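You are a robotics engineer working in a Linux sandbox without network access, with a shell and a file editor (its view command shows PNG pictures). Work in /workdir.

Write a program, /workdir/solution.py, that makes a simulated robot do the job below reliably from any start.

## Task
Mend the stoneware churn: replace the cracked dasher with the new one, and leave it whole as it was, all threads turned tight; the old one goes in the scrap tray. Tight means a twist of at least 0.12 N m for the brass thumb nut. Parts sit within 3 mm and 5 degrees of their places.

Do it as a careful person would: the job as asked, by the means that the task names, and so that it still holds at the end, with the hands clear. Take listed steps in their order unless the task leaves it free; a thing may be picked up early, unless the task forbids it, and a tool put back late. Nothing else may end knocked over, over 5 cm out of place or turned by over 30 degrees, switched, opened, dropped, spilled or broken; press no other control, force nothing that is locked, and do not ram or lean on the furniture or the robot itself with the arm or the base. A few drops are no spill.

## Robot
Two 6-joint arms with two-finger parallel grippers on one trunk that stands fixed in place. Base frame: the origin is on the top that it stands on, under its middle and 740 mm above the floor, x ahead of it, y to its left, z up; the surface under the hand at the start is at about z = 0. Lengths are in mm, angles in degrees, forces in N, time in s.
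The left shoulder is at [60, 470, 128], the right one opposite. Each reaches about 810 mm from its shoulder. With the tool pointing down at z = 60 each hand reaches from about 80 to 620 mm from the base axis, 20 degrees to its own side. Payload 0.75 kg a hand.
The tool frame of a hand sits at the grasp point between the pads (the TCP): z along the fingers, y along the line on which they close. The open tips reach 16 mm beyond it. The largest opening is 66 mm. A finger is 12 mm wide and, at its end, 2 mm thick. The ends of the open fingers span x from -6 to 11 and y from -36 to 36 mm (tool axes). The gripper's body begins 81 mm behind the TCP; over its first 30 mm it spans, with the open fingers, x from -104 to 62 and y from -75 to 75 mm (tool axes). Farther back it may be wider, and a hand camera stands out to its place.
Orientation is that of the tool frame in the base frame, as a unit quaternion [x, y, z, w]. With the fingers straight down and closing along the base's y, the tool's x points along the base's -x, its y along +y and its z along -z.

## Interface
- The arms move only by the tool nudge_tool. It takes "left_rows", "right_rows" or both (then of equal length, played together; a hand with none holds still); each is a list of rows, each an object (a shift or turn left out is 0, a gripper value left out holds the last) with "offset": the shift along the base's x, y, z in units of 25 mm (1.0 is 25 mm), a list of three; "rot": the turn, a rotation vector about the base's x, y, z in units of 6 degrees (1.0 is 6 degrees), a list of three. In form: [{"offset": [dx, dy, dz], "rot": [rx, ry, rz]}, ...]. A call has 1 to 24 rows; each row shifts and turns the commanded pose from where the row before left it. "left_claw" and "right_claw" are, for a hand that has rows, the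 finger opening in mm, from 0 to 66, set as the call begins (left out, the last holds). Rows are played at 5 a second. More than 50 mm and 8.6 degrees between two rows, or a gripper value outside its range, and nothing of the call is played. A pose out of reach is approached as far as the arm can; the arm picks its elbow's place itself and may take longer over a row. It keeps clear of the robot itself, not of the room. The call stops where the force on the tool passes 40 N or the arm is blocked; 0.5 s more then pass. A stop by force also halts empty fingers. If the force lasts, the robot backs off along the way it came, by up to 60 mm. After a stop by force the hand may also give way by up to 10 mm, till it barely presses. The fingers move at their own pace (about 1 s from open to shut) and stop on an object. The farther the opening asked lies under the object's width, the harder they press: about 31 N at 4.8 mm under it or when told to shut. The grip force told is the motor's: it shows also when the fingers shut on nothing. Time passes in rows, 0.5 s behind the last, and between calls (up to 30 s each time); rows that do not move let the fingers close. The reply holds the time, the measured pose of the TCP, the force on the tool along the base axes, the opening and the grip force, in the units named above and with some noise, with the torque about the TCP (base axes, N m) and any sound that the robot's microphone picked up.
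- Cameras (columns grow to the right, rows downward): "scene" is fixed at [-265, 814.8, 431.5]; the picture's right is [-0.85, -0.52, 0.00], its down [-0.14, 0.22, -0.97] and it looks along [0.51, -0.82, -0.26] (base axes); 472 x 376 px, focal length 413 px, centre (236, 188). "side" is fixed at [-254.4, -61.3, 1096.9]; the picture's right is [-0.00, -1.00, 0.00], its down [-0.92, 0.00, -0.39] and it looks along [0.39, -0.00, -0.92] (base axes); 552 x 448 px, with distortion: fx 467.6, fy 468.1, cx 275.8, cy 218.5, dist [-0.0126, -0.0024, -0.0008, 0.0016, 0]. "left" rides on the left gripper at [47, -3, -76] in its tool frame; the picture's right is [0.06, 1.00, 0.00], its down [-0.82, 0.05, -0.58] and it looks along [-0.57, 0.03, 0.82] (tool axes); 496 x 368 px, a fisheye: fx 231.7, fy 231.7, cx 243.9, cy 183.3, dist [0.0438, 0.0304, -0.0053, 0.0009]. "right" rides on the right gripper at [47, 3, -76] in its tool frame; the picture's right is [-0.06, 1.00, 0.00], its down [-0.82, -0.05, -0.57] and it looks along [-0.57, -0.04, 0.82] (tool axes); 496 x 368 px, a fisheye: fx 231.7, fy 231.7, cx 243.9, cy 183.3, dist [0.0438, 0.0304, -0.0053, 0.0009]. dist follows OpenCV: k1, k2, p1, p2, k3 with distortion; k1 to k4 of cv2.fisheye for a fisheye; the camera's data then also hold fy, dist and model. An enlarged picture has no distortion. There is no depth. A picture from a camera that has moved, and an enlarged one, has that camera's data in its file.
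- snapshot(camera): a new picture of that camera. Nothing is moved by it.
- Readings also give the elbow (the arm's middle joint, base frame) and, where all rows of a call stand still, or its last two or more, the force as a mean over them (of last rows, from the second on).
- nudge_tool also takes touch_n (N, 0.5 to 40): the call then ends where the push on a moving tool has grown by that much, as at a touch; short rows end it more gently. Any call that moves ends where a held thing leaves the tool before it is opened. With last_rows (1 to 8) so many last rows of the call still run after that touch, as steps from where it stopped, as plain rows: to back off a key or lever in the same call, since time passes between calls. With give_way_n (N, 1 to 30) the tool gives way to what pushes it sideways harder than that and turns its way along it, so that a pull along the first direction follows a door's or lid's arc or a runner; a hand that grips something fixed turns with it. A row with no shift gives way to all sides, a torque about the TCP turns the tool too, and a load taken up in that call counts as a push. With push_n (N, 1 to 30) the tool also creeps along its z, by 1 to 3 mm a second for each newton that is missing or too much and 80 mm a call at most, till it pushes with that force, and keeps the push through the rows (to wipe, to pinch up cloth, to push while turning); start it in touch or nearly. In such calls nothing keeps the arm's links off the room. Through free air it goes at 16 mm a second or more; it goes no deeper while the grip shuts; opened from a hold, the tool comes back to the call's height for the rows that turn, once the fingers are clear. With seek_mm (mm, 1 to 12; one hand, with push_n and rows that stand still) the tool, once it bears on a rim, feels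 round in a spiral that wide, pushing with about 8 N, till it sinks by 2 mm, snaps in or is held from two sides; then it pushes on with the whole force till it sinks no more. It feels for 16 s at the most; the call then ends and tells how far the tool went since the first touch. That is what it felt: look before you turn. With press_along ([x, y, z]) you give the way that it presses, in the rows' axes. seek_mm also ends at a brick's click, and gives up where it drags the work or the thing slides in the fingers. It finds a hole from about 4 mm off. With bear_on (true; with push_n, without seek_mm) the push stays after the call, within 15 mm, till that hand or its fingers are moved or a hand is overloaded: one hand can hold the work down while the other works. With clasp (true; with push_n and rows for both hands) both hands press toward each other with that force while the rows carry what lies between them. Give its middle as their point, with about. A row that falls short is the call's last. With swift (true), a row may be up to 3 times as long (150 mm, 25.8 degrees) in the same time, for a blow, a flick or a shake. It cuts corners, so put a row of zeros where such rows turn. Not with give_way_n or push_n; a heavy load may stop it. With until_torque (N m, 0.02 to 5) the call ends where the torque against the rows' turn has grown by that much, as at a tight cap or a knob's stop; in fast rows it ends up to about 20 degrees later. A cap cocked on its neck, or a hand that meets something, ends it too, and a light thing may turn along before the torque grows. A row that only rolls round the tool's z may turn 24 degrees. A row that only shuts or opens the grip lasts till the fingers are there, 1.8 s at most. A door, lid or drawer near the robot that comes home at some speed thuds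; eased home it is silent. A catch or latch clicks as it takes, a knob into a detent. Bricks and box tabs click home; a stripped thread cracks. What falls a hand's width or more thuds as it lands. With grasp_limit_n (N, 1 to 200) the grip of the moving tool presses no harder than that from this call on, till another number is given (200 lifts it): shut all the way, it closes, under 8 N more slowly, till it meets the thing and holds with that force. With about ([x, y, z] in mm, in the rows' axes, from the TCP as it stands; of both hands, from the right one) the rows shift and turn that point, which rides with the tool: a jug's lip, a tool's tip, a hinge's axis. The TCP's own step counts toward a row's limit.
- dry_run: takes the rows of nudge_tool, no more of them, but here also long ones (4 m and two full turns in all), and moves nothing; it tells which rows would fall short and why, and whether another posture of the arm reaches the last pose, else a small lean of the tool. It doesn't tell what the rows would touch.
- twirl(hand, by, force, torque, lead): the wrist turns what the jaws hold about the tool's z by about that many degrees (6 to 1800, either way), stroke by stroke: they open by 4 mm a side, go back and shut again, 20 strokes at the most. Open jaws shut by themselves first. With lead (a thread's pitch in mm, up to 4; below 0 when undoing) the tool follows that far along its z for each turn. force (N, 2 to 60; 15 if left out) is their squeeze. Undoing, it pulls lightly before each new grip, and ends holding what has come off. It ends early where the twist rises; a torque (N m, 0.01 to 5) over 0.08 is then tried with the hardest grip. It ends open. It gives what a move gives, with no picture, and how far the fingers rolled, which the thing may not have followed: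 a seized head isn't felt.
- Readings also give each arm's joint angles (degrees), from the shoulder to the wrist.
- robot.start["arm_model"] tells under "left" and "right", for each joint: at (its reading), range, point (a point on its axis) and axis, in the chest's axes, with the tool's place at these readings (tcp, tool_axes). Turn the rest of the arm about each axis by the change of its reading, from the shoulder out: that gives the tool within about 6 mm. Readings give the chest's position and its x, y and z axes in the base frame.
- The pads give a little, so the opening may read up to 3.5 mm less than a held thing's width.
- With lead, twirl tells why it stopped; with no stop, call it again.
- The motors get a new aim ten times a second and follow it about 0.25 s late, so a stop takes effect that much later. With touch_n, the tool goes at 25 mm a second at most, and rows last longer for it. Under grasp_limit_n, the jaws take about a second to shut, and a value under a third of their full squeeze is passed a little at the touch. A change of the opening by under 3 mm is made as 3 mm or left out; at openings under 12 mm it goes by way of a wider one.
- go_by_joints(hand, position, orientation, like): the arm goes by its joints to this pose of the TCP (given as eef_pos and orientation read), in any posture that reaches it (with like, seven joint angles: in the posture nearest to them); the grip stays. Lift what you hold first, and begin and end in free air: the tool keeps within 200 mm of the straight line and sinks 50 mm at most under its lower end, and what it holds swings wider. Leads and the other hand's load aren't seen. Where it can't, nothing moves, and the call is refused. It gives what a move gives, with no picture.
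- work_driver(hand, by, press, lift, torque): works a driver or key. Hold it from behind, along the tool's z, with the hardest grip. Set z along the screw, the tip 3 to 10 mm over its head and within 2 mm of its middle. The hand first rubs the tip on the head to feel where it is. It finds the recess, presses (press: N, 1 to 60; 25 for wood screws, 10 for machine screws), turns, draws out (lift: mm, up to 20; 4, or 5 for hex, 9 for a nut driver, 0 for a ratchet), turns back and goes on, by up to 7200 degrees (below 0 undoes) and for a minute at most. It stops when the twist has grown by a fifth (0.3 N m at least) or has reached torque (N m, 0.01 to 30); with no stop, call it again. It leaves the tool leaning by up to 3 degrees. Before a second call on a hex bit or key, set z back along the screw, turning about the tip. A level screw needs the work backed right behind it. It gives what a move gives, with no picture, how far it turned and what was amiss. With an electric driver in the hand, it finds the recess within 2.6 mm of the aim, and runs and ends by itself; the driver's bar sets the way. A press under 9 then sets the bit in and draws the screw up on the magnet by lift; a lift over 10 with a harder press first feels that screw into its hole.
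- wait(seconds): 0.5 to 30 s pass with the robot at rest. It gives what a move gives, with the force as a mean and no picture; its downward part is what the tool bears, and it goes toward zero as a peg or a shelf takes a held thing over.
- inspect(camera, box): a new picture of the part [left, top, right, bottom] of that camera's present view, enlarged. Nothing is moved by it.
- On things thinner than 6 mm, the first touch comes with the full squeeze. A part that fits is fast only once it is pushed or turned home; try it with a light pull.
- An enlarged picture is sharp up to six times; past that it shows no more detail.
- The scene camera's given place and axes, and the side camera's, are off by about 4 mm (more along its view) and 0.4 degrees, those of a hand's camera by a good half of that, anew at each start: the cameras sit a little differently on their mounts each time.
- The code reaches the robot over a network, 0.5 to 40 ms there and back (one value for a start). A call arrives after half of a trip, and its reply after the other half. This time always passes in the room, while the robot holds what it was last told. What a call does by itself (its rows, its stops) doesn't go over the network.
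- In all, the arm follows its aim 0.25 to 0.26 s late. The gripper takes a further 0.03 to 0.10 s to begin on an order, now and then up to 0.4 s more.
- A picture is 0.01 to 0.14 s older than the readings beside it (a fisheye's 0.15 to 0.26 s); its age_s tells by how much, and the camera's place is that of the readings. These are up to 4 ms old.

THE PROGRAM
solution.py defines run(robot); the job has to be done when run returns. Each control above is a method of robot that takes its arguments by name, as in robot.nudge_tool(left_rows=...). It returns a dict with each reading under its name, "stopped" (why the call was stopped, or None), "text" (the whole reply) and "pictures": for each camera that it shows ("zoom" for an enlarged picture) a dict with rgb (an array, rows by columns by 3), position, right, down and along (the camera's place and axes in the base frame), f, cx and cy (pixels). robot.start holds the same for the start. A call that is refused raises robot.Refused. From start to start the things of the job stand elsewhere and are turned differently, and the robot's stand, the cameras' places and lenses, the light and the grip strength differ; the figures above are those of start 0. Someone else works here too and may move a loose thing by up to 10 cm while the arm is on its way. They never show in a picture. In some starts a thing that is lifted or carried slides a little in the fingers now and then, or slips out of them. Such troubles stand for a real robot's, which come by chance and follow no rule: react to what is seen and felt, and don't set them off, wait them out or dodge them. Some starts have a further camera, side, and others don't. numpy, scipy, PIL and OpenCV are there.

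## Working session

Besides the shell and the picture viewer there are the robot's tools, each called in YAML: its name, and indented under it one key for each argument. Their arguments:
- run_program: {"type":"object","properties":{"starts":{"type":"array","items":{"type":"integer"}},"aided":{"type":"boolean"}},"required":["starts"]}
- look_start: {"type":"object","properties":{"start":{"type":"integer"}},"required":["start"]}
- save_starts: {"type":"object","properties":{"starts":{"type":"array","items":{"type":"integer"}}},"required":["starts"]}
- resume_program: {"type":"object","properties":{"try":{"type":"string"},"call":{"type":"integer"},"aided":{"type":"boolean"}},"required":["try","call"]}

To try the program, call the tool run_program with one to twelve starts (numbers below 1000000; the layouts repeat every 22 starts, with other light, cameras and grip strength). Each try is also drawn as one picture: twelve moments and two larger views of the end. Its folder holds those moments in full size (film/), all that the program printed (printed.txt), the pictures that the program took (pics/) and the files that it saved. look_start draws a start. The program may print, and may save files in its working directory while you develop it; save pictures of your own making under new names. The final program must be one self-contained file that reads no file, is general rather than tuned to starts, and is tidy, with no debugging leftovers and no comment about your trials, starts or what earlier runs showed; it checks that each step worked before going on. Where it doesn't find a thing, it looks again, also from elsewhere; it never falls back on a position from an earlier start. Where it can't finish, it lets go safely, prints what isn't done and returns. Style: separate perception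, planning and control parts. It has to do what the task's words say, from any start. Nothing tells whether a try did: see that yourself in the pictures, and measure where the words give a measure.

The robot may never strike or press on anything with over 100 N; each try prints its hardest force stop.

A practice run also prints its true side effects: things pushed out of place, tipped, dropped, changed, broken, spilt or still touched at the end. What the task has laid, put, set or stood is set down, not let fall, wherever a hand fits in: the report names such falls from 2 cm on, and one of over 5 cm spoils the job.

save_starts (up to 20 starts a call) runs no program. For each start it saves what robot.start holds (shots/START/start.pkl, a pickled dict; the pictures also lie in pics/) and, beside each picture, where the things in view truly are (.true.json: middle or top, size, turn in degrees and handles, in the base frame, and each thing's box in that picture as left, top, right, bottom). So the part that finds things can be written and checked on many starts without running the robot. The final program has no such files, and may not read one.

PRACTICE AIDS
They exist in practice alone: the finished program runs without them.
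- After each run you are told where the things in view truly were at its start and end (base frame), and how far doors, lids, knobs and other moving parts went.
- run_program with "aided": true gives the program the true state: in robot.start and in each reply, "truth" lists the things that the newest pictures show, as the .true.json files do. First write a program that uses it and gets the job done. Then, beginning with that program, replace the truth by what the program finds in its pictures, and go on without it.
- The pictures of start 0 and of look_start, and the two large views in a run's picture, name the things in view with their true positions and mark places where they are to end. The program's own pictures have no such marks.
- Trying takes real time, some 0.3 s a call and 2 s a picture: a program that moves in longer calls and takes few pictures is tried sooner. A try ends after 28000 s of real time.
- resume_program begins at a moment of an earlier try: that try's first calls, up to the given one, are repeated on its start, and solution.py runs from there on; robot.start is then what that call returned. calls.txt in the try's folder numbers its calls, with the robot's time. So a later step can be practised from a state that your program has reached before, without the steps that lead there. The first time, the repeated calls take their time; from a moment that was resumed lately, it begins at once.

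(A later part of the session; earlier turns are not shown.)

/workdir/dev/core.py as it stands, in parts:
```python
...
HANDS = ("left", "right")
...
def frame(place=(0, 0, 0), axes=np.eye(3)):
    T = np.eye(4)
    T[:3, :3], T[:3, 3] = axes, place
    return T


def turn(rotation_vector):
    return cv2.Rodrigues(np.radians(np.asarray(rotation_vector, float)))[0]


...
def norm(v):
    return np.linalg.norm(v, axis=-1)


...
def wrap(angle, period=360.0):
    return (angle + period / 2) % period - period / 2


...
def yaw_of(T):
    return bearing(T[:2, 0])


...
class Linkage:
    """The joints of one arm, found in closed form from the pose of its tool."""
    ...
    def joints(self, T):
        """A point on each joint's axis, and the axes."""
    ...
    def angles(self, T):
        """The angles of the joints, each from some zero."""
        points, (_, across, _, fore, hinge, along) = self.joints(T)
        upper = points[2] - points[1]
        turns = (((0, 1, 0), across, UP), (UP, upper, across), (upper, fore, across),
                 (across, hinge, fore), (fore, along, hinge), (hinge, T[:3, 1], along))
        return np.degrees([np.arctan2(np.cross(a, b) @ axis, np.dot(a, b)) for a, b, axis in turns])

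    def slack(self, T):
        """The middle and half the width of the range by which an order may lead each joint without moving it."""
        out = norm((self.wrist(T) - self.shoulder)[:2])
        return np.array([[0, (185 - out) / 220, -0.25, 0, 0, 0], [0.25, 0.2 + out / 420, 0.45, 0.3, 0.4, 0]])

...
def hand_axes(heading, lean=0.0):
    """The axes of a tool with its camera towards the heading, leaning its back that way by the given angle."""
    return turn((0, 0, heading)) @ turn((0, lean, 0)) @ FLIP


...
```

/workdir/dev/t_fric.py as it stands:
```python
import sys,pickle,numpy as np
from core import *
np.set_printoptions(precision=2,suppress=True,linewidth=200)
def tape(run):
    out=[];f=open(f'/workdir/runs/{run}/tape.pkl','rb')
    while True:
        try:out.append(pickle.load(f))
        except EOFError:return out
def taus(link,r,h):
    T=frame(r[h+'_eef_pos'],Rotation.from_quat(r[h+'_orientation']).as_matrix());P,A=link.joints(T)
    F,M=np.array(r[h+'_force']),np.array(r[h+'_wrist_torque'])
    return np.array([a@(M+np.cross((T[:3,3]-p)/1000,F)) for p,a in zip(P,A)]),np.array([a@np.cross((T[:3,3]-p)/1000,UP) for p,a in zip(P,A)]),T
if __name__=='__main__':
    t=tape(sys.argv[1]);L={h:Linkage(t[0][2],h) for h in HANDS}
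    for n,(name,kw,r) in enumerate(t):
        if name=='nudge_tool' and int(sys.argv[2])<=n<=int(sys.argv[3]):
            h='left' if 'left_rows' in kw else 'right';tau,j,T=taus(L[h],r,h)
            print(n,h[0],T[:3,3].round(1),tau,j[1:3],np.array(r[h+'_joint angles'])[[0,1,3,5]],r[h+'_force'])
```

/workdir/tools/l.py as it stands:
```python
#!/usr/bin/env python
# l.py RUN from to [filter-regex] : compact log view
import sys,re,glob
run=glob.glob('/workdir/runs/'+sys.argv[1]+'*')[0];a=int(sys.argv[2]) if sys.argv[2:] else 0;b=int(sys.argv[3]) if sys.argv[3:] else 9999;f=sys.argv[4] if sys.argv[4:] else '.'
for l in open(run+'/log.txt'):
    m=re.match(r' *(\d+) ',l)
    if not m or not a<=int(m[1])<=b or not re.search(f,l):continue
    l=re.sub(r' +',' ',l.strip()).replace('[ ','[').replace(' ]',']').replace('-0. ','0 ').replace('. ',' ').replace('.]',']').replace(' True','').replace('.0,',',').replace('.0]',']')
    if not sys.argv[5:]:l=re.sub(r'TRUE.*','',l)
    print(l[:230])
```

```bash
cd /workdir/dev; cat > t_lead.py <<'EOF'
import sys
from core import *
from t_fric import tape
np.set_printoptions(precision=2,suppress=True,linewidth=200)
def rd(r,h):return frame(r[h+'_eef_pos'],Rotation.from_quat(r[h+'_orientation']).as_matrix())
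def series(run):
    t=tape(run);L={h:Linkage(t[0][2],h) for h in HANDS};C={h:rd(t[0][2],h) for h in HANDS};Q={h:L[h].angles(C[h]) for h in HANDS};CQ=dict(Q);out=[]
    for h in HANDS:C[h]=frame(C[h][:3,3]+(-.5,0,4.5),hand_axes(yaw_of(C[h])))
    for n,(name,kw,r) in enumerate(t):
        if name=='go_by_joints':
            h=kw['hand'];C[h]=frame(kw['position'],Rotation.from_quat(kw['orientation']).as_matrix());kind='go'
        elif name=='nudge_tool':
            h='left' if 'left_rows' in kw else 'right';kind='%d%s'%(len(kw[h+'_rows']),'c' if h+'_claw' in kw else '')
            for row in kw[h+'_rows']:C[h]=frame(C[h][:3,3]+25*np.array(row.get('offset',(0,0,0))),turn(6*np.array(row.get('rot',(0,0,0))))@C[h][:3,:3])
        else:continue
        T=rd(r,h)
        if r['stopped']:C[h]=T
        q=L[h].angles(T);c=L[h].angles(C[h]);P,A=L[h].joints(T);F=np.array(r[h+'_force']);M=np.array(r[h+'_wrist_torque'])
        out.append(dict(n=n,h=h,kind=kind,q=q,e=wrap(c-q),dq=wrap(q-Q[h]),dc=wrap(c-CQ[h]),T=T,C=C[h],F=F,M=M,slack=L[h].slack(T),out=norm((P[3]-P[1])[:2]),op=r[h+'_opening'],
          tau=np.array([a@(M+np.cross((T[:3,3]-p)/1000,F)) for p,a in zip(P,A)])));Q[h]=q;CQ[h]=c
    return out
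if __name__=='__main__':
    for s in series(sys.argv[1]):
        if int(sys.argv[2])<=s['n']<=int(sys.argv[3]):print(s['n'],s['h'][0],s['kind'],'r%d'%s['out'],*['| %d: dq %.2f e %.2f t %.1f'%(j,s['dq'][j],s['e'][j],s['tau'][j]) for j in(1,2,4)])
EOF
python t_lead.py 019_start4 0 120 | cut -c1-140
```

```text
1 l go r241 | 1: dq -0.00 e -0.26 t -0.2 | 2: dq 0.00 e -0.25 t -0.8 | 4: dq -0.00 e 0.00 t -0.0
2 l 4c r271 | 1: dq 5.46 e 0.24 t 0.8 | 2: dq -5.07 e -1.25 t 2.9 | 4: dq 0.07 e 0.28 t 1.2
4 r go r245 | 1: dq -0.03 e -0.25 t 0.0 | 2: dq 0.02 e -0.27 t 0.1 | 4: dq 0.00 e -0.00 t -0.2
5 r 7c r270 | 1: dq 4.59 e 0.10 t 0.4 | 2: dq -4.14 e -0.33 t 2.8 | 4: dq -0.85 e -0.34 t 1.5
7 l 11 r256 | 1: dq -2.93 e -1.04 t 0.1 | 2: dq 3.32 e -0.57 t -2.7 | 4: dq 9.18 e 0.71 t -1.7
9 l 10 r252 | 1: dq -0.38 e -0.73 t 0.8 | 2: dq -0.36 e -0.84 t 1.7 | 4: dq 0.60 e 0.24 t -0.1
11 l 14 r401 | 1: dq 30.39 e 0.18 t 1.9 | 2: dq -35.81 e -1.19 t 3.8 | 4: dq -4.16 e 0.22 t 2.1
13 l 17c r270 | 1: dq -27.08 e -1.23 t -0.2 | 2: dq 32.47 e -0.24 t -2.9 | 4: dq -6.28 e 0.37 t -1.9
14 r 11 r256 | 1: dq -2.90 e -1.23 t 0.5 | 2: dq 3.80 e -0.12 t -2.6 | 4: dq 9.59 e 0.25 t -2.0
16 r 10 r254 | 1: dq -0.43 e -0.96 t 0.3 | 2: dq 0.32 e -0.63 t -2.5 | 4: dq 0.10 e 0.13 t -1.1
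18 r 14 r402 | 1: dq 30.25 e 0.16 t 0.9 | 2: dq -35.54 e -1.59 t 3.3 | 4: dq -4.76 e 0.84 t 2.3
20 r 5 r418 | 1: dq 2.58 e 0.01 t -1.9 | 2: dq -0.63 e -0.48 t -1.4 | 4: dq -6.22 e 0.04 t 0.0
22 r 20c r274 | 1: dq -28.83 e -1.79 t 0.2 | 2: dq 31.76 e 0.33 t -2.9 | 4: dq -1.70 e 0.17 t -2.2
23 l 21 r416 | 1: dq 28.68 e -0.17 t 1.8 | 2: dq -30.17 e -0.95 t 4.1 | 4: dq -2.51 e 0.61 t 2.5
25 l 22c r270 | 1: dq -28.59 e -1.32 t 0.1 | 2: dq 30.04 e 0.28 t -2.7 | 4: dq 3.76 e 0.05 t -2.1
26 r 8 r269 | 1: dq -2.17 e -1.69 t -0.0 | 2: dq 6.46 e 0.06 t -2.7 | 4: dq -4.24 e -0.04 t -1.5
28 r 13 r241 | 1: dq -5.13 e -1.57 t 0.2 | 2: dq 4.65 e -0.05 t -2.4 | 4: dq 5.59 e 0.50 t -1.7
30 r 14c r473 | 1: dq 44.01 e 0.09 t 1.3 | 2: dq -35.28 e -1.53 t 3.9 | 4: dq -13.91 e 0.83 t 2.6
32 r 13c r476 | 1: dq 0.47 e -0.73 t -0.9 | 2: dq 1.73 e -0.41 t -0.5 | 4: dq -1.76 e 0.13 t 0.2
34 r 13c r476 | 1: dq 0.02 e -1.51 t 0.9 | 2: dq -0.77 e -0.23 t 1.3 | 4: dq 0.53 e 0.13 t 0.6
36 r 14c r474 | 1: dq -0.02 e -2.08 t 0.9 | 2: dq -2.52 e -0.33 t -0.3 | 4: dq 2.39 e 0.20 t -1.0
39 r 2 r476 | 1: dq -0.02 e -2.69 t -0.6 | 2: dq 5.03 e 0.57 t -3.9 | 4: dq -4.73 e -0.40 t -2.9
40 r 1 r477 | 1: dq 0.03 e -3.10 t -0.6 | 2: dq 2.69 e 1.44 t -3.6 | 4: dq -2.53 e -1.00 t -2.6
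41 r 1 r475 | 1: dq -0.39 e -3.08 t -0.3 | 2: dq 2.29 e 1.05 t -3.9 | 4: dq -1.97 e -0.71 t -2.9
42 r 1 r474 | 1: dq -0.15 e -2.92 t -0.5 | 2: dq 0.58 e 0.87 t -4.0 | 4: dq -0.74 e -0.52 t -2.9
43 r 2c r474 | 1: dq 0.01 e -1.33 t -0.2 | 2: dq -0.02 e -0.23 t 0.9 | 4: dq 0.01 e -0.01 t 0.8
44 r 14 r474 | 1: dq 0.03 e -1.36 t -0.6 | 2: dq -0.20 e -0.19 t 0.8 | 4: dq 0.18 e -0.03 t 0.9
45 r 17c r474 | 1: dq -0.14 e -1.22 t 0.7 | 2: dq 0.05 e -0.24 t 1.0 | 4: dq -0.19 e 0.15 t 0.4
47 r 1 r474 | 1: dq 0.09 e -1.29 t -1.0 | 2: dq -0.15 e 0.60 t -1.6 | 4: dq 0.10 e -0.51 t -0.7
48 r 1 r474 | 1: dq 0.03 e -1.29 t -1.5 | 2: dq 0.69 e 0.31 t -2.5 | 4: dq -0.47 e -0.11 t -1.1
49 r 1 r474 | 1: dq 0.01 e -1.32 t 1.8 | 2: dq -0.74 e -0.09 t 3.2 | 4: dq 0.84 e -0.19 t 1.5
50 r 1 r474 | 1: dq -0.08 e -1.21 t -1.5 | 2: dq 0.19 e 0.26 t -2.4 | 4: dq -0.37 e -0.28 t -1.1
51 r 1 r474 | 1: dq 0.07 e -1.26 t -0.6 | 2: dq 0.24 e 0.34 t -1.8 | 4: dq -0.17 e -0.27 t -1.0
52 r 2c r474 | 1: dq -0.03 e -1.29 t 1.9 | 2: dq 0.06 e -0.31 t 4.5 | 4: dq -0.08 e 0.08 t 2.6
53 r 14 r474 | 1: dq 0.11 e -1.41 t -0.6 | 2: dq -0.34 e -0.13 t -0.3 | 4: dq 0.40 e -0.17 t 0.0
54 r 17c r474 | 1: dq 0.01 e -1.41 t 1.1 | 2: dq -0.33 e 0.20 t 2.1 | 4: dq 0.04 e -0.20 t 1.0
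56 r 1 r475 | 1: dq 0.03 e -1.51 t -0.9 | 2: dq -0.06 e 0.69 t -1.5 | 4: dq 0.07 e -0.28 t -0.8
57 r 1 r474 | 1: dq -0.07 e -1.55 t -0.9 | 2: dq 0.26 e 0.92 t -2.0 | 4: dq -0.08 e -0.29 t -1.3
58 r 2c r474 | 1: dq -0.01 e -1.31 t 0.6 | 2: dq 0.07 e -0.32 t 2.0 | 4: dq 0.00 e -0.00 t 1.1
59 r 14 r475 | 1: dq 0.07 e -1.38 t 4.3 | 2: dq -0.29 e -0.18 t 6.1 | 4: dq 0.29 e -0.13 t 2.7
60 r 17c r475 | 1: dq -0.05 e -1.34 t 1.5 | 2: dq -0.30 e 0.12 t 3.0 | 4: dq 0.11 e -0.24 t 1.5
62 r 1 r475 | 1: dq 0.10 e -1.57 t -1.4 | 2: dq 0.14 e 0.65 t -2.8 | 4: dq -0.14 e -0.39 t -1.4
63 r 1 r474 | 1: dq -0.08 e -1.72 t -0.5 | 2: dq 0.73 e 0.28 t -2.5 | 4: dq -0.31 e -0.01 t -2.0
64 r 1 r474 | 1: dq 0.01 e -1.90 t 1.7 | 2: dq -0.21 e -0.52 t 1.8 | 4: dq 0.22 e 0.22 t 0.4
65 r 2c r474 | 1: dq -0.09 e -1.23 t 1.2 | 2: dq 0.00 e -0.25 t 3.7 | 4: dq 0.13 e -0.13 t 2.2
66 r 14 r475 | 1: dq 0.11 e -1.35 t -0.2 | 2: dq -0.35 e -0.05 t 0.7 | 4: dq 0.53 e -0.50 t 0.7
67 r 17c r475 | 1: dq 0.07 e -1.42 t 1.8 | 2: dq -0.69 e 0.63 t 3.4 | 4: dq 0.39 e -0.89 t 1.7
69 r 1 r475 | 1: dq 0.02 e -2.69 t -0.3 | 2: dq 0.91 e 0.86 t -3.8 | 4: dq -1.12 e -0.91 t -2.8
70 r 1 r473 | 1: dq -0.42 e -2.59 t 0.1 | 2: dq 0.54 e 0.36 t -3.4 | 4: dq 0.33 e 0.16 t -3.1
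71 r 1 r473 | 1: dq -0.17 e -2.44 t 2.0 | 2: dq -1.12 e 0.24 t 0.7 | 4: dq 0.04 e -0.67 t -0.4
72 r 1 r473 | 1: dq 0.02 e -2.41 t -0.4 | 2: dq -0.03 e 1.23 t -2.8 | 4: dq -0.14 e -1.10 t -2.0
73 r 1 r472 | 1: dq -0.00 e -2.36 t -0.5 | 2: dq 1.34 e 0.85 t -3.4 | 4: dq -0.78 e -0.70 t -2.3
74 r 2c r472 | 1: dq -0.06 e -1.25 t 0.2 | 2: dq 0.10 e -0.35 t 2.2 | 4: dq -0.08 e 0.08 t 1.5
75 r 14 r473 | 1: dq 0.13 e -1.39 t -0.5 | 2: dq -0.38 e -0.12 t 1.1 | 4: dq 0.68 e -0.44 t 1.1
76 r 17c r473 | 1: dq 0.07 e -1.46 t -0.4 | 2: dq -0.63 e 0.51 t -1.3 | 4: dq 0.06 e -0.51 t -0.8
78 r 1 r473 | 1: dq 0.00 e -1.53 t 1.4 | 2: dq -0.06 e 0.68 t 2.1 | 4: dq 1.26 e -0.55 t 0.8
79 r 1 r473 | 1: dq -0.02 e -1.57 t -0.2 | 2: dq 0.06 e 1.03 t -0.2 | 4: dq -0.47 e -1.17 t 0.1
80 r 2c r475 | 1: dq 0.35 e -1.66 t 2.3 | 2: dq -0.56 e 0.31 t 4.6 | 4: dq 0.61 e -0.61 t 2.4
81 r 14 r475 | 1: dq 0.07 e -1.73 t 0.3 | 2: dq -0.34 e 0.50 t 3.3 | 4: dq 0.76 e -1.22 t 2.5
82 r 17c r475 | 1: dq -0.08 e -1.65 t 1.2 | 2: dq -0.15 e 0.64 t 1.6 | 4: dq -0.62 e -0.60 t 0.5
84 r 1 r475 | 1: dq 0.09 e -3.13 t -0.6 | 2: dq 1.00 e 1.54 t -4.3 | 4: dq -0.64 e -1.42 t -3.1
85 r 1 r471 | 1: dq -0.98 e -3.03 t -0.4 | 2: dq 1.32 e 1.09 t -3.9 | 4: dq -1.27 e -0.94 t -2.8
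86 r 1 r468 | 1: dq -0.55 e -2.50 t 1.3 | 2: dq -0.34 e -0.50 t -0.2 | 4: dq 0.50 e 0.04 t -0.8
87 r 1 r468 | 1: dq -0.12 e -2.33 t 0.1 | 2: dq 0.02 e 0.87 t -1.7 | 4: dq -0.45 e -0.97 t -1.3
88 r 1 r468 | 1: dq 0.06 e -2.33 t -0.7 | 2: dq 0.53 e 1.31 t -3.3 | 4: dq -0.60 e -1.27 t -2.2
89 r 2c r469 | 1: dq 0.25 e -1.54 t 2.3 | 2: dq -0.38 e 0.13 t 4.7 | 4: dq 0.50 e -0.50 t 2.4
90 r 14 r469 | 1: dq 0.04 e -1.59 t 5.7 | 2: dq -0.13 e 0.11 t 7.2 | 4: dq 0.21 e -0.54 t 2.7
91 r 17c r470 | 1: dq 0.15 e -1.74 t 1.6 | 2: dq -0.46 e 0.57 t 2.3 | 4: dq 0.24 e -0.78 t 0.9
93 r 1 r470 | 1: dq 0.00 e -1.70 t -1.5 | 2: dq 0.09 e 1.08 t -3.0 | 4: dq 0.02 e -1.00 t -1.6
94 r 1 r470 | 1: dq -0.09 e -1.58 t 0.2 | 2: dq 0.72 e 0.87 t -0.3 | 4: dq -0.36 e -0.88 t -0.5
95 r 2c r470 | 1: dq 0.03 e -1.33 t 2.6 | 2: dq -0.06 e -0.19 t 4.5 | 4: dq 0.24 e -0.24 t 2.0
96 r 14 r470 | 1: dq 0.07 e -1.40 t -1.4 | 2: dq -0.84 e 0.50 t -0.5 | 4: dq 0.94 e -1.03 t 0.2
97 r 1 r471 | 1: dq 0.05 e -1.48 t 1.9 | 2: dq -1.46 e 0.17 t 2.9 | 4: dq 1.50 e -0.47 t 1.3
98 r 1 r470 | 1: dq 0.01 e -1.41 t 2.2 | 2: dq -4.73 e 0.40 t 3.3 | 4: dq 4.59 e -0.60 t 1.5
99 r 1 r469 | 1: dq -0.16 e -1.25 t 1.6 | 2: dq 0.17 e 0.23 t 2.9 | 4: dq -0.16 e -0.43 t 1.4
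101 r 24 r395 | 1: dq -15.69 e -2.25 t 0.1 | 2: dq 22.19 e 0.97 t -3.4 | 4: dq -6.62 e -1.01 t -2.3
102 r 12 r377 | 1: dq 3.52 e 0.43 t -0.7 | 2: dq 21.97 e -0.04 t -0.6 | 4: dq -25.44 e -0.41 t 0.2
104 r 2 r378 | 1: dq 2.42 e 0.49 t -1.2 | 2: dq 1.83 e 0.12 t -1.0 | 4: dq -4.09 e -0.79 t 0.1
105 r 1 r380 | 1: dq 2.00 e 0.29 t -1.6 | 2: dq 0.75 e 0.56 t -1.3 | 4: dq -2.75 e -1.28 t 0.0
106 r 1 r379 | 1: dq 0.70 e 0.39 t -1.1 | 2: dq 0.74 e 0.27 t -1.0 | 4: dq -1.28 e -1.03 t 0.1
107 r 1 r379 | 1: dq 0.34 e 0.40 t -1.5 | 2: dq -0.03 e 0.47 t -1.2 | 4: dq -0.39 e -1.40 t 0.1
108 r 1 r379 | 1: dq 0.18 e 0.56 t -3.9 | 2: dq 0.13 e 0.51 t -2.4 | 4: dq -0.47 e -1.43 t 0.3
109 r 1 r379 | 1: dq -0.02 e -0.87 t 1.4 | 2: dq -0.01 e -0.24 t 2.0 | 4: dq 0.60 e -0.60 t 0.5
110 r 8c r381 | 1: dq -5.57 e -1.87 t 2.3 | 2: dq -5.06 e -0.34 t 1.4 | 4: dq 11.19 e -0.31 t -0.3
112 r 13c r473 | 1: dq 13.01 e -0.73 t 1.2 | 2: dq -44.76 e 0.89 t 4.0 | 4: dq 30.37 e -0.90 t 2.8
115 r 2 r474 | 1: dq -0.03 e -2.89 t -0.5 | 2: dq 5.33 e 1.44 t -3.8 | 4: dq -4.32 e -1.22 t -2.8
116 r 1 r471 | 1: dq -0.43 e -2.94 t -0.0 | 2: dq 4.11 e 1.45 t -3.9 | 4: dq -3.71 e -1.54 t -3.0
117 r 1 r469 | 1: dq -0.31 e -2.55 t -0.1 | 2: dq 1.41 e 1.23 t -3.5 | 4: dq -1.91 e -1.26 t -2.6
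118 r 1 r469 | 1: dq 0.06 e -2.51 t -0.4 | 2: dq 1.03 e 1.00 t -3.6 | 4: dq -1.34 e -0.84 t -2.5
119 r 2c r469 | 1: dq -0.08 e -1.21 t 2.0 | 2: dq -0.94 e 0.69 t 3.7 | 4: dq 0.86 e -0.86 t 1.8
120 r 1 r470 | 1: dq -0.04 e -1.24 t 1.5 | 2: dq -1.93 e 0.71 t 2.9 | 4: dq 1.97 e -0.96 t 1.5
```

```bash
cd /workdir/dev; cat > t_eq.py <<'EOF'
from t_lead import *
for run in sys.argv[1:]:
    print(run)
    for s in series(run):
        if abs(s['dq'][5])>50 and abs(s['dq'][0])<2 and s['op']>30:print(s['n'],s['h'][0],s['kind'],'r%d'%s['out'],'roll %d'%s['q'][5],s['e'],(s['C']-s['T'])[:3,3].round(1))
EOF
python t_eq.py 019_start4 019_start2 017_start0 016_start4 | cut -c1-140
```

```text
019_start4
32 r 13c r476 roll -1 [ 0.12 -0.73 -0.41  0.02  0.13  0.53] [-1.1  0.2  8.3]
34 r 13c r476 roll 68 [ 0.04 -1.51 -0.23  0.02  0.13  0.28] [-0.9 -1.7 13.9]
36 r 14c r474 roll 148 [-0.02 -2.08 -0.33  0.04  0.2   0.35] [-0.8 -3.2 19.3]
45 r 17c r474 roll 148 [ 0.01 -1.22 -0.24 -0.01  0.15  0.64] [-0.2 -0.5 11.6]
54 r 17c r474 roll 148 [-0.01 -1.41  0.2  -0.05 -0.2   0.6 ] [-0.  -1.1 10.9]
60 r 17c r475 roll 149 [-0.01 -1.34  0.12  0.06 -0.24  0.47] [-0.3 -0.6 10.7]
67 r 17c r475 roll 148 [ 0.09 -1.42  0.63 -0.03 -0.89  0.75] [-0.7 -0.1  8.7]
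76 r 17c r473 roll 149 [ 0.   -1.46  0.51  0.06 -0.51  0.31] [-0.5 -1.1  9.6]
82 r 17c r475 roll 148 [-0.05 -1.65  0.64  0.12 -0.6   0.56] [-0.4 -1.5 10.5]
91 r 17c r470 roll 149 [ 0.09 -1.74  0.57  0.09 -0.78  0.44] [-1.2 -0.5 11.6]
019_start2
37 l 12c r420 roll 0 [ 0.05 -0.42 -0.39 -0.12 -0.05  0.52] [ 0.3 -0.9  5.2]
39 l 13c r420 roll 70 [ 0.11 -0.72 -0.75 -0.1   0.25  0.36] [ 0.6 -0.5  9.4]
41 l 14c r420 roll 150 [ 0.04 -1.16 -0.9  -0.04  0.2   0.27] [ 0.3 -0.2 13.4]
50 l 17c r420 roll 151 [-0.04 -1.06 -0.25 -0.13 -0.24  0.18] [-0.4 -1.2  9.2]
54 l 17c r419 roll 151 [-0.   -0.97 -0.33 -0.   -0.    0.32] [ 0.2 -0.6  9. ]
59 l 17c r419 roll 150 [-0.04 -1.07 -0.27 -0.05 -0.24  0.47] [-0.1 -1.2  9.4]
63 l 17c r419 roll 151 [-0.04 -1.01 -0.3   0.09 -0.09  0.35] [ 0.3 -0.7  9.1]
67 l 17c r419 roll 150 [ 0.01 -1.06 -0.08 -0.12 -0.66  0.6 ] [ 0.3 -1.8  8.3]
76 l 17c r417 roll 151 [-0.07 -0.96 -0.06 -0.05 -0.58  0.33] [-0.2 -1.5  7.5]
83 l 17c r417 roll 151 [-0.05 -1.08  0.21 -0.04 -0.88  0.5 ] [-0.  -1.4  6.9]
017_start0
46 l 8c r242 roll -56 [-0.02 -0.23 -0.09 -0.14  0.09 -0.27] [-0.6  0.1  1.4]
49 l 19c r245 roll 56 [-0.05  0.12 -0.72  0.23  0.42  0.35] [ 1.1 -1.3  3.2]
53 l 10 r247 roll 136 [ 0.12 -0.36 -0.95  0.09 -0.01  0.57] [ 1.8 -2.5  6.6]
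64 l 15 r243 roll 149 [ 0.03 -0.25 -0.41  0.01  0.11  0.38] [ 0.7 -1.2  3.2]
71 l 15 r246 roll 149 [ 0.13 -0.25 -0.56 -0.05 -0.17  0.63] [ 1.4 -2.7  4. ]
79 l 15 r243 roll 149 [ 0.1  -0.61 -0.31  0.03 -0.31  0.35] [ 1.2 -1.8  4.2]
86 l 15 r244 roll 149 [-0.04 -0.4  -0.38  0.08 -0.4   0.32] [ 1.  -2.6  3.7]
92 l 15 r244 roll 149 [ 0.09 -0.24 -0.15  0.05 -0.75  0.28] [ 1.5 -2.8  1.9]
98 l 15 r244 roll 149 [ 0.   -0.1  -0.12  0.09 -0.5   0.09] [ 1.  -2.   1.1]
105 l 15 r247 roll 149 [-0.06 -0.22 -0.2   0.09 -0.52  0.25] [ 0.9 -2.4  2. ]
113 l 15 r244 roll 149 [ 0.1  -0.57  0.24  0.11 -0.71  0.33] [ 1.  -0.7  1.3]
119 l 20 r250 roll 12 [ 0.04  0.11 -0.23  0.17 -0.22 -0.37] [ 1.3 -1.4  0.7]
016_start4
43 r 8c r476 roll -58 [ 0.25  0.16 -1.35 -0.44  0.77 -0.35] [-0.2  1.5  5.8]
46 r 19c r477 roll 54 [-0.14 -0.03 -1.12  0.37  0.85  0.31] [-0.   0.2  6. ]
50 r 10 r476 roll 134 [ 0.11 -1.57 -0.5   0.17  0.23  0.13] [-2.  -1.6 15.9]
67 r 15 r472 roll 147 [-0.13 -1.32 -0.12  0.45 -0.31 -0.33] [-0.3  0.6 11.8]
73 r 15 r472 roll 147 [-0.12 -1.05 -0.05  0.4  -0.34  0.06] [-0.2  0.6  9.2]
79 r 15 r472 roll 147 [ 0.   -0.94 -0.06  0.24 -0.47  0.21] [-0.5  1.3  8.4]
85 r 15 r472 roll 147 [ 0.01 -0.91  0.14  0.29 -0.55  0.11] [-0.9  1.   7. ]
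91 r 15 r472 roll 148 [-0.1  -0.94  0.07  0.37 -0.34  0.06] [-0.4  0.3  7.6]
97 r 15 r473 roll 147 [-0.02 -0.96 -0.01  0.33 -0.66  0.16] [-0.6  1.8  8.3]
103 r 15 r473 roll 147 [-0.18 -1.09  0.14  0.45 -0.66  0.17] [0.2 0.9 8.6]
111 r 15 r471 roll 148 [-0.17 -1.03  0.11  0.47 -0.43 -0.07] [-0.1  0.3  8.2]
118 r 15 r472 roll 147 [-0.05 -0.61  0.65  0.43 -1.2  -0.02] [-0.7  1.6  1.9]
123 r 20 r477 roll 12 [ 0.06 -0.24 -0.04 -0.06 -0.04 -0.34] [-0.4 -0.1  2.2]
```

```bash
cd /workdir; python tools/l.py 019_start2 40 160 | cut -c1-130 | grep -v "regrip_nut\|observe churn"
```

```text
40 # measure crank m 0.82 s 0.76 <[171 60.6 129.1]|-21 t2.7> d [-0.1 -0.1 -0.1 -0.4 -0.2 -0] off <[0 0 129.1]|0 t2.7> 
40 # measure lid m 0.88 s 0.62 <[171 60.6 100.2]|-21 t0.1> d [0 0 -0.1 0.1 0 0] off <[0 0.1 100.3]|0 t0.1> 
40 # measure nut m 0.85 s 1.00 <[171 60.6 142.1]|-21 t0.3> d [-0.1 0.1 -0.2 -0.2 -0.2 -0] off <[-0.1 0 142.1]|0 t0.2> 
40 > undo_nut
40 > take_hold left nut <[170.6 61 161.1]|-45 t0.0>
40 > regard left churn <[170.6 61 216.1]|-45 t0.0> 40
41  l travel <[170.8 61.4 211.8]|-44 t0.7> F [-2 6 -6] Tz 0.07 op 40.0
42 < regard sight
43 # measure nut m 0.69 s 1.00 <[171.3 61 142.4]|-21 t0.1> d [0 0 0.3 0 0.2 0] off <[0 0 142.5]|-0 t0.1> 
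44  l s25.0 <[170.6 61.3 187.1]|-45 t0.6> [1 -7 3] gap 25.7 [0.4 0] lag 0.0 push -2
45  l s15.4 <[171.4 60.8 173.3]|-45 t0.6> [0 -3 4] gap 11.9 [-0.4 0.6] lag 1.6 push -1
46  l s7.1 <[170.9 62.1 165.9]|-45 t0.7> [1 -2 4] gap 4.5 [0.1 -0.7] lag 0.0 push -2
47  l s4.0 <[170.8 61.8 161.1]|-45 t0.6> [1 -2 4] gap -0.3 [0.2 -0.4] lag 0.0 push -1
48  l relax <[170 61.4 161.2]|-45 t0.5> F [1 -3 0] Tz -0.02 op 25.6
49  l roll <[172.6 63 161.8]|-105 t0.9> F [2 1 0] Tz -0.05 op 25.3
50  l roll <[171.3 62.8 162]|-46 t0.8> F [-2 4 -3] Tz 0.02 op 40.4
51 # measure nut m 0.81 s 1.00 <[171.9 61.6 143.4]|-21 t0.2> d [0 0.1 0.2 -0.2 0.1 -0] off <[0 0.1 143.5]|-0 t0.2> 
52  l relax <[171.1 62.4 162.1]|-46 t0.7> F [1 -6 2] Tz -0.02 op 25.3
53  l roll <[173.8 64 162.7]|-106 t1.1> F [2 -2 2] Tz -0.01 op 25.3
54  l roll <[170.9 62.8 163.1]|-46 t0.8> F [-1 5 -3] Tz 0.04 op 40.4
55 # measure nut m 0.78 s 1.00 <[173.2 62.8 144.4]|-20 t0.1> d [0 0 0.2 -0.1 0.1 0] off <[0 0 144.5]|-0 t0.1> 
56  l s-0.0 <[172.6 62.3 162.3]|-45 t0.9> [2 -8 4] gap -1.1 [0.3 0.9] lag 0.0 push -2
57  l relax <[173.1 62.8 161.5]|-45 t1.0> F [0 4 0] Tz 0.04 op 25.2
58  l roll <[173.4 63.1 162.7]|-106 t1.1> F [2 -1 0] Tz -0.04 op 25.2
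59  l roll <[172.8 63.3 163.1]|-45 t1.1> F [-2 5 -5] Tz 0.04 op 40.2
60 # measure nut m 0.85 s 1.00 <[173.5 63 145.2]|-20 t0.1> d [0 0 -0.1 -0.1 0 0] off <[0 0 145.3]|-0 t0.1> 
61  l relax <[172.9 63.3 163.4]|-45 t1.1> F [2 -6 2] Tz -0.05 op 25.2
62  l roll <[173.4 63.3 164.1]|-106 t1.1> F [-1 4 -8] Tz 0.01 op 25.2
63  l roll <[172.6 63.7 164.2]|-45 t1.1> F [0 -2 1] Tz 0.01 op 40.2
64 # measure nut m 0.77 s 1.00 <[173.4 62.9 146.1]|-20 t0.2> d [0 0 0.1 -0.2 0.1 -0] off <[0 0 146.2]|-0 t0.2> 
65  l relax <[172.5 63.7 164.4]|-45 t1.1> F [-1 2 0] Tz 0.01 op 25.3
66  l roll <[175.5 65.4 165.2]|-106 t1.5> F [1 3 0] Tz -0.03 op 25.3
67  l roll <[172.5 65.3 166.1]|-45 t1.6> F [-1 0 -2] Tz 0.03 op 40.4
68 # measure nut m 0.89 s 1.00 <[175.1 64.6 147]|-18 t0.1> d [0 0 0.1 -0.1 0.1 0] off <[0 0 147.1]|-0 t0.1> 
69  l s-0.0 <[174.6 63.8 165.9]|-44 t0.7> [3 -13 3] gap -0.1 [0.1 1.2] lag 0.0 push -2
70  l s-0.0 <[175.6 64.3 166.3]|-44 t0.5> [4 -13 3] gap 0.3 [-0.9 0.7] lag 0.4 push -3
71  l s0.0 <[174 67.2 167]|-44 t1.2> [4 -12 1] gap 1.0 [0.8 -2.2] lag 1.1 push -4
72  l s0.0 <[174 67.3 167.1]|-44 t1.1> [3 -11 1] gap 1.1 [0.8 -2.3] lag 1.2 push -5
73  l s0.0 <[175 64.9 167]|-44 t0.5> [4 -9 1] gap 1.0 [-0.3 0] lag 1.1 push -4
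74  l relax <[174.8 64.9 167]|-44 t0.5> F [-1 3 -3] Tz 0.03 op 25.2
75  l roll <[175.9 66.5 168]|-105 t0.8> F [-2 9 -12] Tz -0.01 op 25.2
76  l roll <[175.3 66.3 169.6]|-45 t0.8> F [-1 4 -3] Tz 0.06 op 40.2
77 # measure nut m 0.86 s 1.00 <[175.7 65.8 147.9]|-17 t0.3> d [0 0.1 0.1 -0.3 0.1 0] off <[0 0.1 148]|-0 t0.3> 
78  l s2.7 <[175.8 65.4 169.4]|-44 t0.6> [0 -1 0] gap 2.5 [-0.4 0.9] lag 2.5 push -6
79  l s2.5 <[174.9 65.4 169.1]|-44 t0.6> [3 -6 5] gap 2.2 [0.5 0.8] lag 4.7 push -0
80  l s2.2 <[175.2 65.9 165.8]|-44 t0.6> [2 -6 4] gap -1.1 [0.2 0.3] lag 0.0 push -2
81  l relax <[175.2 67.3 165.7]|-44 t1.1> F [-3 8 -6] Tz 0.04 op 25.2
82  l roll <[175.4 67.2 166.6]|-105 t1.1> F [1 0 0] Tz -0.01 op 25.2
83  l roll <[175.4 67.1 168.9]|-45 t1.0> F [0 2 -2] Tz 0.02 op 40.2
84 # measure nut m 0.77 s 1.00 <[175.1 67.2 148.6]|-17 t0.3> d [0 0.1 0.6 -0.2 0.1 0] off <[0 0.1 148.6]|-0 t0.3> 
85  l relax <[175.3 67 168.8]|-45 t1.1> F [-2 2 -4] Tz 0.01 op 25.2
86  l roll <[175.2 67.8 171.4]|-105 t1.5> F [-1 6 -5] Tz 0.01 op 25.2
86 > lift left nut
87  l s4.0 <[174.9 68.5 177.7]|-105 t1.8> [-2 6 -7] gap 12.8 [0.3 -0.7] lag 0.0 push -2
88  l s19.7 <[174.8 68.4 198.9]|-105 t2.2> [0 -1 -6] gap 11.5 [0.4 -0.6] lag 0.0 push -3
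89  l pause <[175.1 68.5 200.3]|-105 t2.2> F [-1 0 -6] Tz 0.02 op 25.2
90 # measure nut m 0.85 s 0.69 <[174.7 69.6 179.6]|-17 t3.5> d [-0.6 1.4 2.8 1.9 2.1 -0] off <[-0.2 0.3 20.7]|-88 t1.5> 
90 > bring nut table
90 > set_down left nut <[40 210 0]|-94 t0.0> None
92  l travel <[40.4 210.3 71.1]|42 t1.8> F [0 -2 5] Tz -0.08 op 25.2
93 # measure nut m 0.92 s 0.69 <[40.2 210.5 50.3]|130 t0.3> d [0 0 0 -0.2 0.2 0] off <[-0.3 0.3 20.8]|-88 t1.6> 
94  l s25.0 <[40.7 211.6 48.1]|43 t1.5> [1 -1 4] gap 27.3 [-0.4 -1.7] lag 0.0 push -1
95  l s16.4 <[39.2 209.9 32.2]|43 t1.4> [0 -1 5] gap 11.5 [1.1 -0] lag 0.0 push -1
96  l s6.9 <[40.2 209.2 25]|43 t1.1> [0 -1 4] gap 4.2 [0.1 0.7] lag 0.0 push -1
97  l s3.0 <[40.4 209.9 22]|42 t1.0> [-1 -1 10] gap 6.2 [-0.1 -0] lag 0.0 push 4
98  l s3.0 <[40.4 209.8 21.9]|42 t0.9> [0 4 18] gap 6.1 [-0.1 0.1] lag 2.9 push 11
98 > let_go left nut
99  l relax <[40.5 211.1 21.9]|42 t1.5> F [-1 2 -4] Tz -0.03 op 25.2
100  l let_go <[41.7 212.2 82.6]|43 t2.3> F [1 0 -8] Tz 0.01 op 40.2
101 # observe nut m 0.89 s 1.00 <[40.2 210.4 0]|130 t0.0> d [0.6 -0.4 0 0 0 0] 
101 > bring crank table
101 > take_hold left crank <[178.1 65 149.1]|163 t0.0>
101 > regard left churn <[178.1 65 204.1]|163 t0.0> 50
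103  l travel <[178.7 66 204.3]|163 t0.7> F [-4 11 -6] Tz 0.00 op 50.2
104 < regard sight
105 # measure crank m 0.92 s 1.00 <[175.8 66.7 130]|-14 t5.9> d [-0.2 0.1 0.9 0.1 3.2 1.7] off <[-0.1 0.1 130]|2 t5.9> 
106  l s25.0 <[180.9 65.2 183.5]|166 t0.6> [1 -3 4] gap 33.7 [-1.2 0.3] lag 4.3 push -1
107  l s20.2 <[179.9 65 163.5]|166 t0.3> [1 -2 5] gap 13.6 [-0.2 0.5] lag 0.0 push -0
108  l s8.2 <[180.1 65.8 155.1]|166 t0.3> [-1 -3 5] gap 5.2 [-0.5 -0.3] lag 0.0 push -1
109  l s4.7 <[179 66.4 150.6]|166 t0.4> [0 -2 4] gap 0.7 [0.7 -0.9] lag 0.0 push -1
110  l relax <[179.1 67 152.2]|166 t0.8> F [-3 7 -6] Tz 0.01 op 33.4
110 > lift left crank
111  l s4.0 <[179.4 67.1 157.7]|166 t1.0> [-2 3 -7] gap 19.5 [-0.3 -0.1] lag 0.0 push -2
112  l s22.0 <[178.8 68.1 178]|166 t1.7> [0 0 -7] gap 19.2 [0.3 -1.1] lag 0.0 push -2
113  l pause <[179 68.1 178.7]|166 t1.7> F [-1 0 -7] Tz -0.01 op 33.4
114 # measure crank m 0.90 s 0.86 <[175.1 69.5 158.6]|-14 t6.8> d [-1.1 1.2 2 0.2 0.3 -0.1] off <[3.8 -0.1 20.2]|-180 t5.6> 
114 > set_down left crank <[360 450 0]|-4 t0.0> None
115  l travel <[359 451.1 75.1]|177 t5.2> F [1 -1 4] Tz -0.02 op 33.4
116 # measure crank m 0.92 s 0.86 <[357 450.9 54.7]|-4 t0.6> d [0 0 0 0.1 0.1 -0] off <[3.8 -0.1 20.1]|-180 t5.8> 
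117  l s25.0 <[362.5 449.1 48.9]|177 t6.4> [2 0 4] gap 28.5 [-0.7 1] lag 0.0 push -1
118  l s17.1 <[362.4 449.9 31.6]|177 t6.0> [2 1 5] gap 11.2 [-0.7 0.2] lag 0.0 push -1
119  l s6.7 <[362.3 449.9 24]|177 t5.9> [2 1 4] gap 3.6 [-0.5 0.2] lag 0.0 push -2
120  l s3.0 <[362.1 449.7 20]|177 t5.7> [1 0 5] gap 4.6 [-0.4 0.4] lag 0.0 push -0
121  l s3.0 <[362 449.9 17.8]|176 t5.8> [1 1 9] gap 2.4 [-0.2 0.2] lag 0.7 push 4
122  l s2.0 <[362 450 17.6]|177 t5.8> [-4 -1 12] gap 2.2 [-0.2 0] lag 2.5 push 7
122 > let_go left crank
123  l relax <[361.8 450.1 17.9]|177 t5.7> F [0 -1 -1] Tz 0.02 op 33.4
124  l let_go <[352.7 450.7 75.4]|177 t4.8> F [1 0 -8] Tz 0.04 op 49.5
125 # observe crank m 0.87 s 1.00 <[360.4 450.3 -0.1]|-4 t0.0> d [0.1 0.3 -0.1 0 0 0.1] 
125 > bring lid table
125 > take_hold left lid <[176.4 63.9 136.7]|106 t0.0>
125 > regard left churn <[176.4 63.9 191.7]|106 t0.0> 64
126  l travel <[176.1 65.2 192.9]|106 t0.5> F [-4 12 -5] Tz 0.04 op 63.4
127 < regard sight
128 # measure lid m 0.92 s 0.89 <[175.7 66.2 100.6]|-16 t0.1> d [0 0.2 0.4 -0.1 0 -0] off <[0 0.2 100.6]|0 t0.1> 
129  l s25.0 <[175.9 63 168.6]|106 t0.1> [1 -2 5] gap 31.5 [0.4 1.3] lag 0.0 push -1
130  l s18.9 <[176.4 64.8 150.9]|106 t0.7> [2 -1 4] gap 13.8 [-0.1 -0.5] lag 0.0 push -1
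131  l s8.3 <[176.2 64.4 142.5]|106 t0.4> [2 -3 6] gap 5.4 [0.1 -0] lag 0.0 push 0
132  l s4.9 <[175.7 63.7 136.8]|106 t0.3> [1 -2 6] gap -0.3 [0.6 0.7] lag 0.0 push -0
133  l relax <[175.6 63.9 136.7]|107 t0.4> F [0 1 0] Tz 0.02 op 45.4
133 > lift left lid
134  l s4.0 <[175 65.2 138.1]|107 t0.9> [-1 3 -4] gap 65.1 [0.6 -1.3] lag 2.7 push -5
135  l s4.0 <[175.2 65 141.5]|107 t1.0> [-2 4 -8] gap 61.6 [0.5 -1.1] lag 3.3 push -1
136  l s4.0 <[175 64.9 144.8]|107 t1.2> [-2 3 -7] gap 58.4 [0.6 -1] lag 4.0 push -2
137  l s22.0 <[175.4 65 163.7]|107 t1.5> [1 0 -8] gap 59.4 [0.2 -1.1] lag 7.0 push -1
138  l s22.0 <[175.3 65.8 187.2]|107 t1.3> [1 0 -7] gap 35.9 [0.3 -1.9] lag 0.0 push -2
139  l s21.6 <[174.6 66.9 210]|107 t1.7> [0 0 -7] gap 13.1 [1 -3] lag 0.0 push -2
140  l pause <[174.5 67 211]|107 t1.7> F [-1 2 -8] Tz 0.05 op 45.4
141 # measure lid m 0.94 s 0.64 <[173.6 69.8 174.7]|-16 t0.7> d [-0.7 -0.6 -0.2 -0.4 -0.2 0] off <[1.9 -0.1 36.4]|123 t0.9> 
141 > set_down left lid <[220 270 0]|-51 t0.0> None
142  l travel <[220.3 268.4 88.5]|132 t1.3> F [2 0 4] Tz 0.04 op 45.4
143 # measure lid m 0.97 s 0.64 <[218.3 270.3 52.2]|9 t0.3> d [0 0 -0.1 0 0 0] off <[1.9 -0.2 36.4]|123 t0.9> 
144  l s25.0 <[221.3 268.4 64.9]|132 t1.2> [1 -1 3] gap 28.5 [0.5 -0.2] lag 0.0 push -2
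145  l s17.1 <[222.9 267.6 47.4]|132 t1.0> [2 0 3] gap 11.0 [-1.2 0.6] lag 0.0 push -2
146  l s6.6 <[220.8 268.9 40.5]|131 t1.0> [-1 -2 4] gap 4.1 [0.9 -0.8] lag 0.0 push -2
147  l s3.0 <[221.6 268.4 37.2]|132 t0.8> [0 -2 8] gap 5.8 [0.1 -0.2] lag 0.0 push 2
148  l s3.0 <[221.8 268.2 36.7]|132 t0.6> [0 -1 18] gap 5.3 [-0.1 -0] lag 2.5 push 12
148 > let_go left lid
149  l relax <[220.6 270 37]|132 t1.2> F [1 -1 -4] Tz 0.05 op 45.4
150  l let_go <[221.2 270.7 99.4]|132 t1.8> F [0 0 -6] Tz 0.03 op 64.3
151 # observe lid m 0.94 s 0.91 <[218.9 272.4 0.2]|9 t0.0> d [-0.9 2.7 0.2 0 0 0] 
151 > bring old dasher tray
151 ! bring Trouble('no hand can bring the old dasher to its place')
151 Traceback (most recent call last):
```

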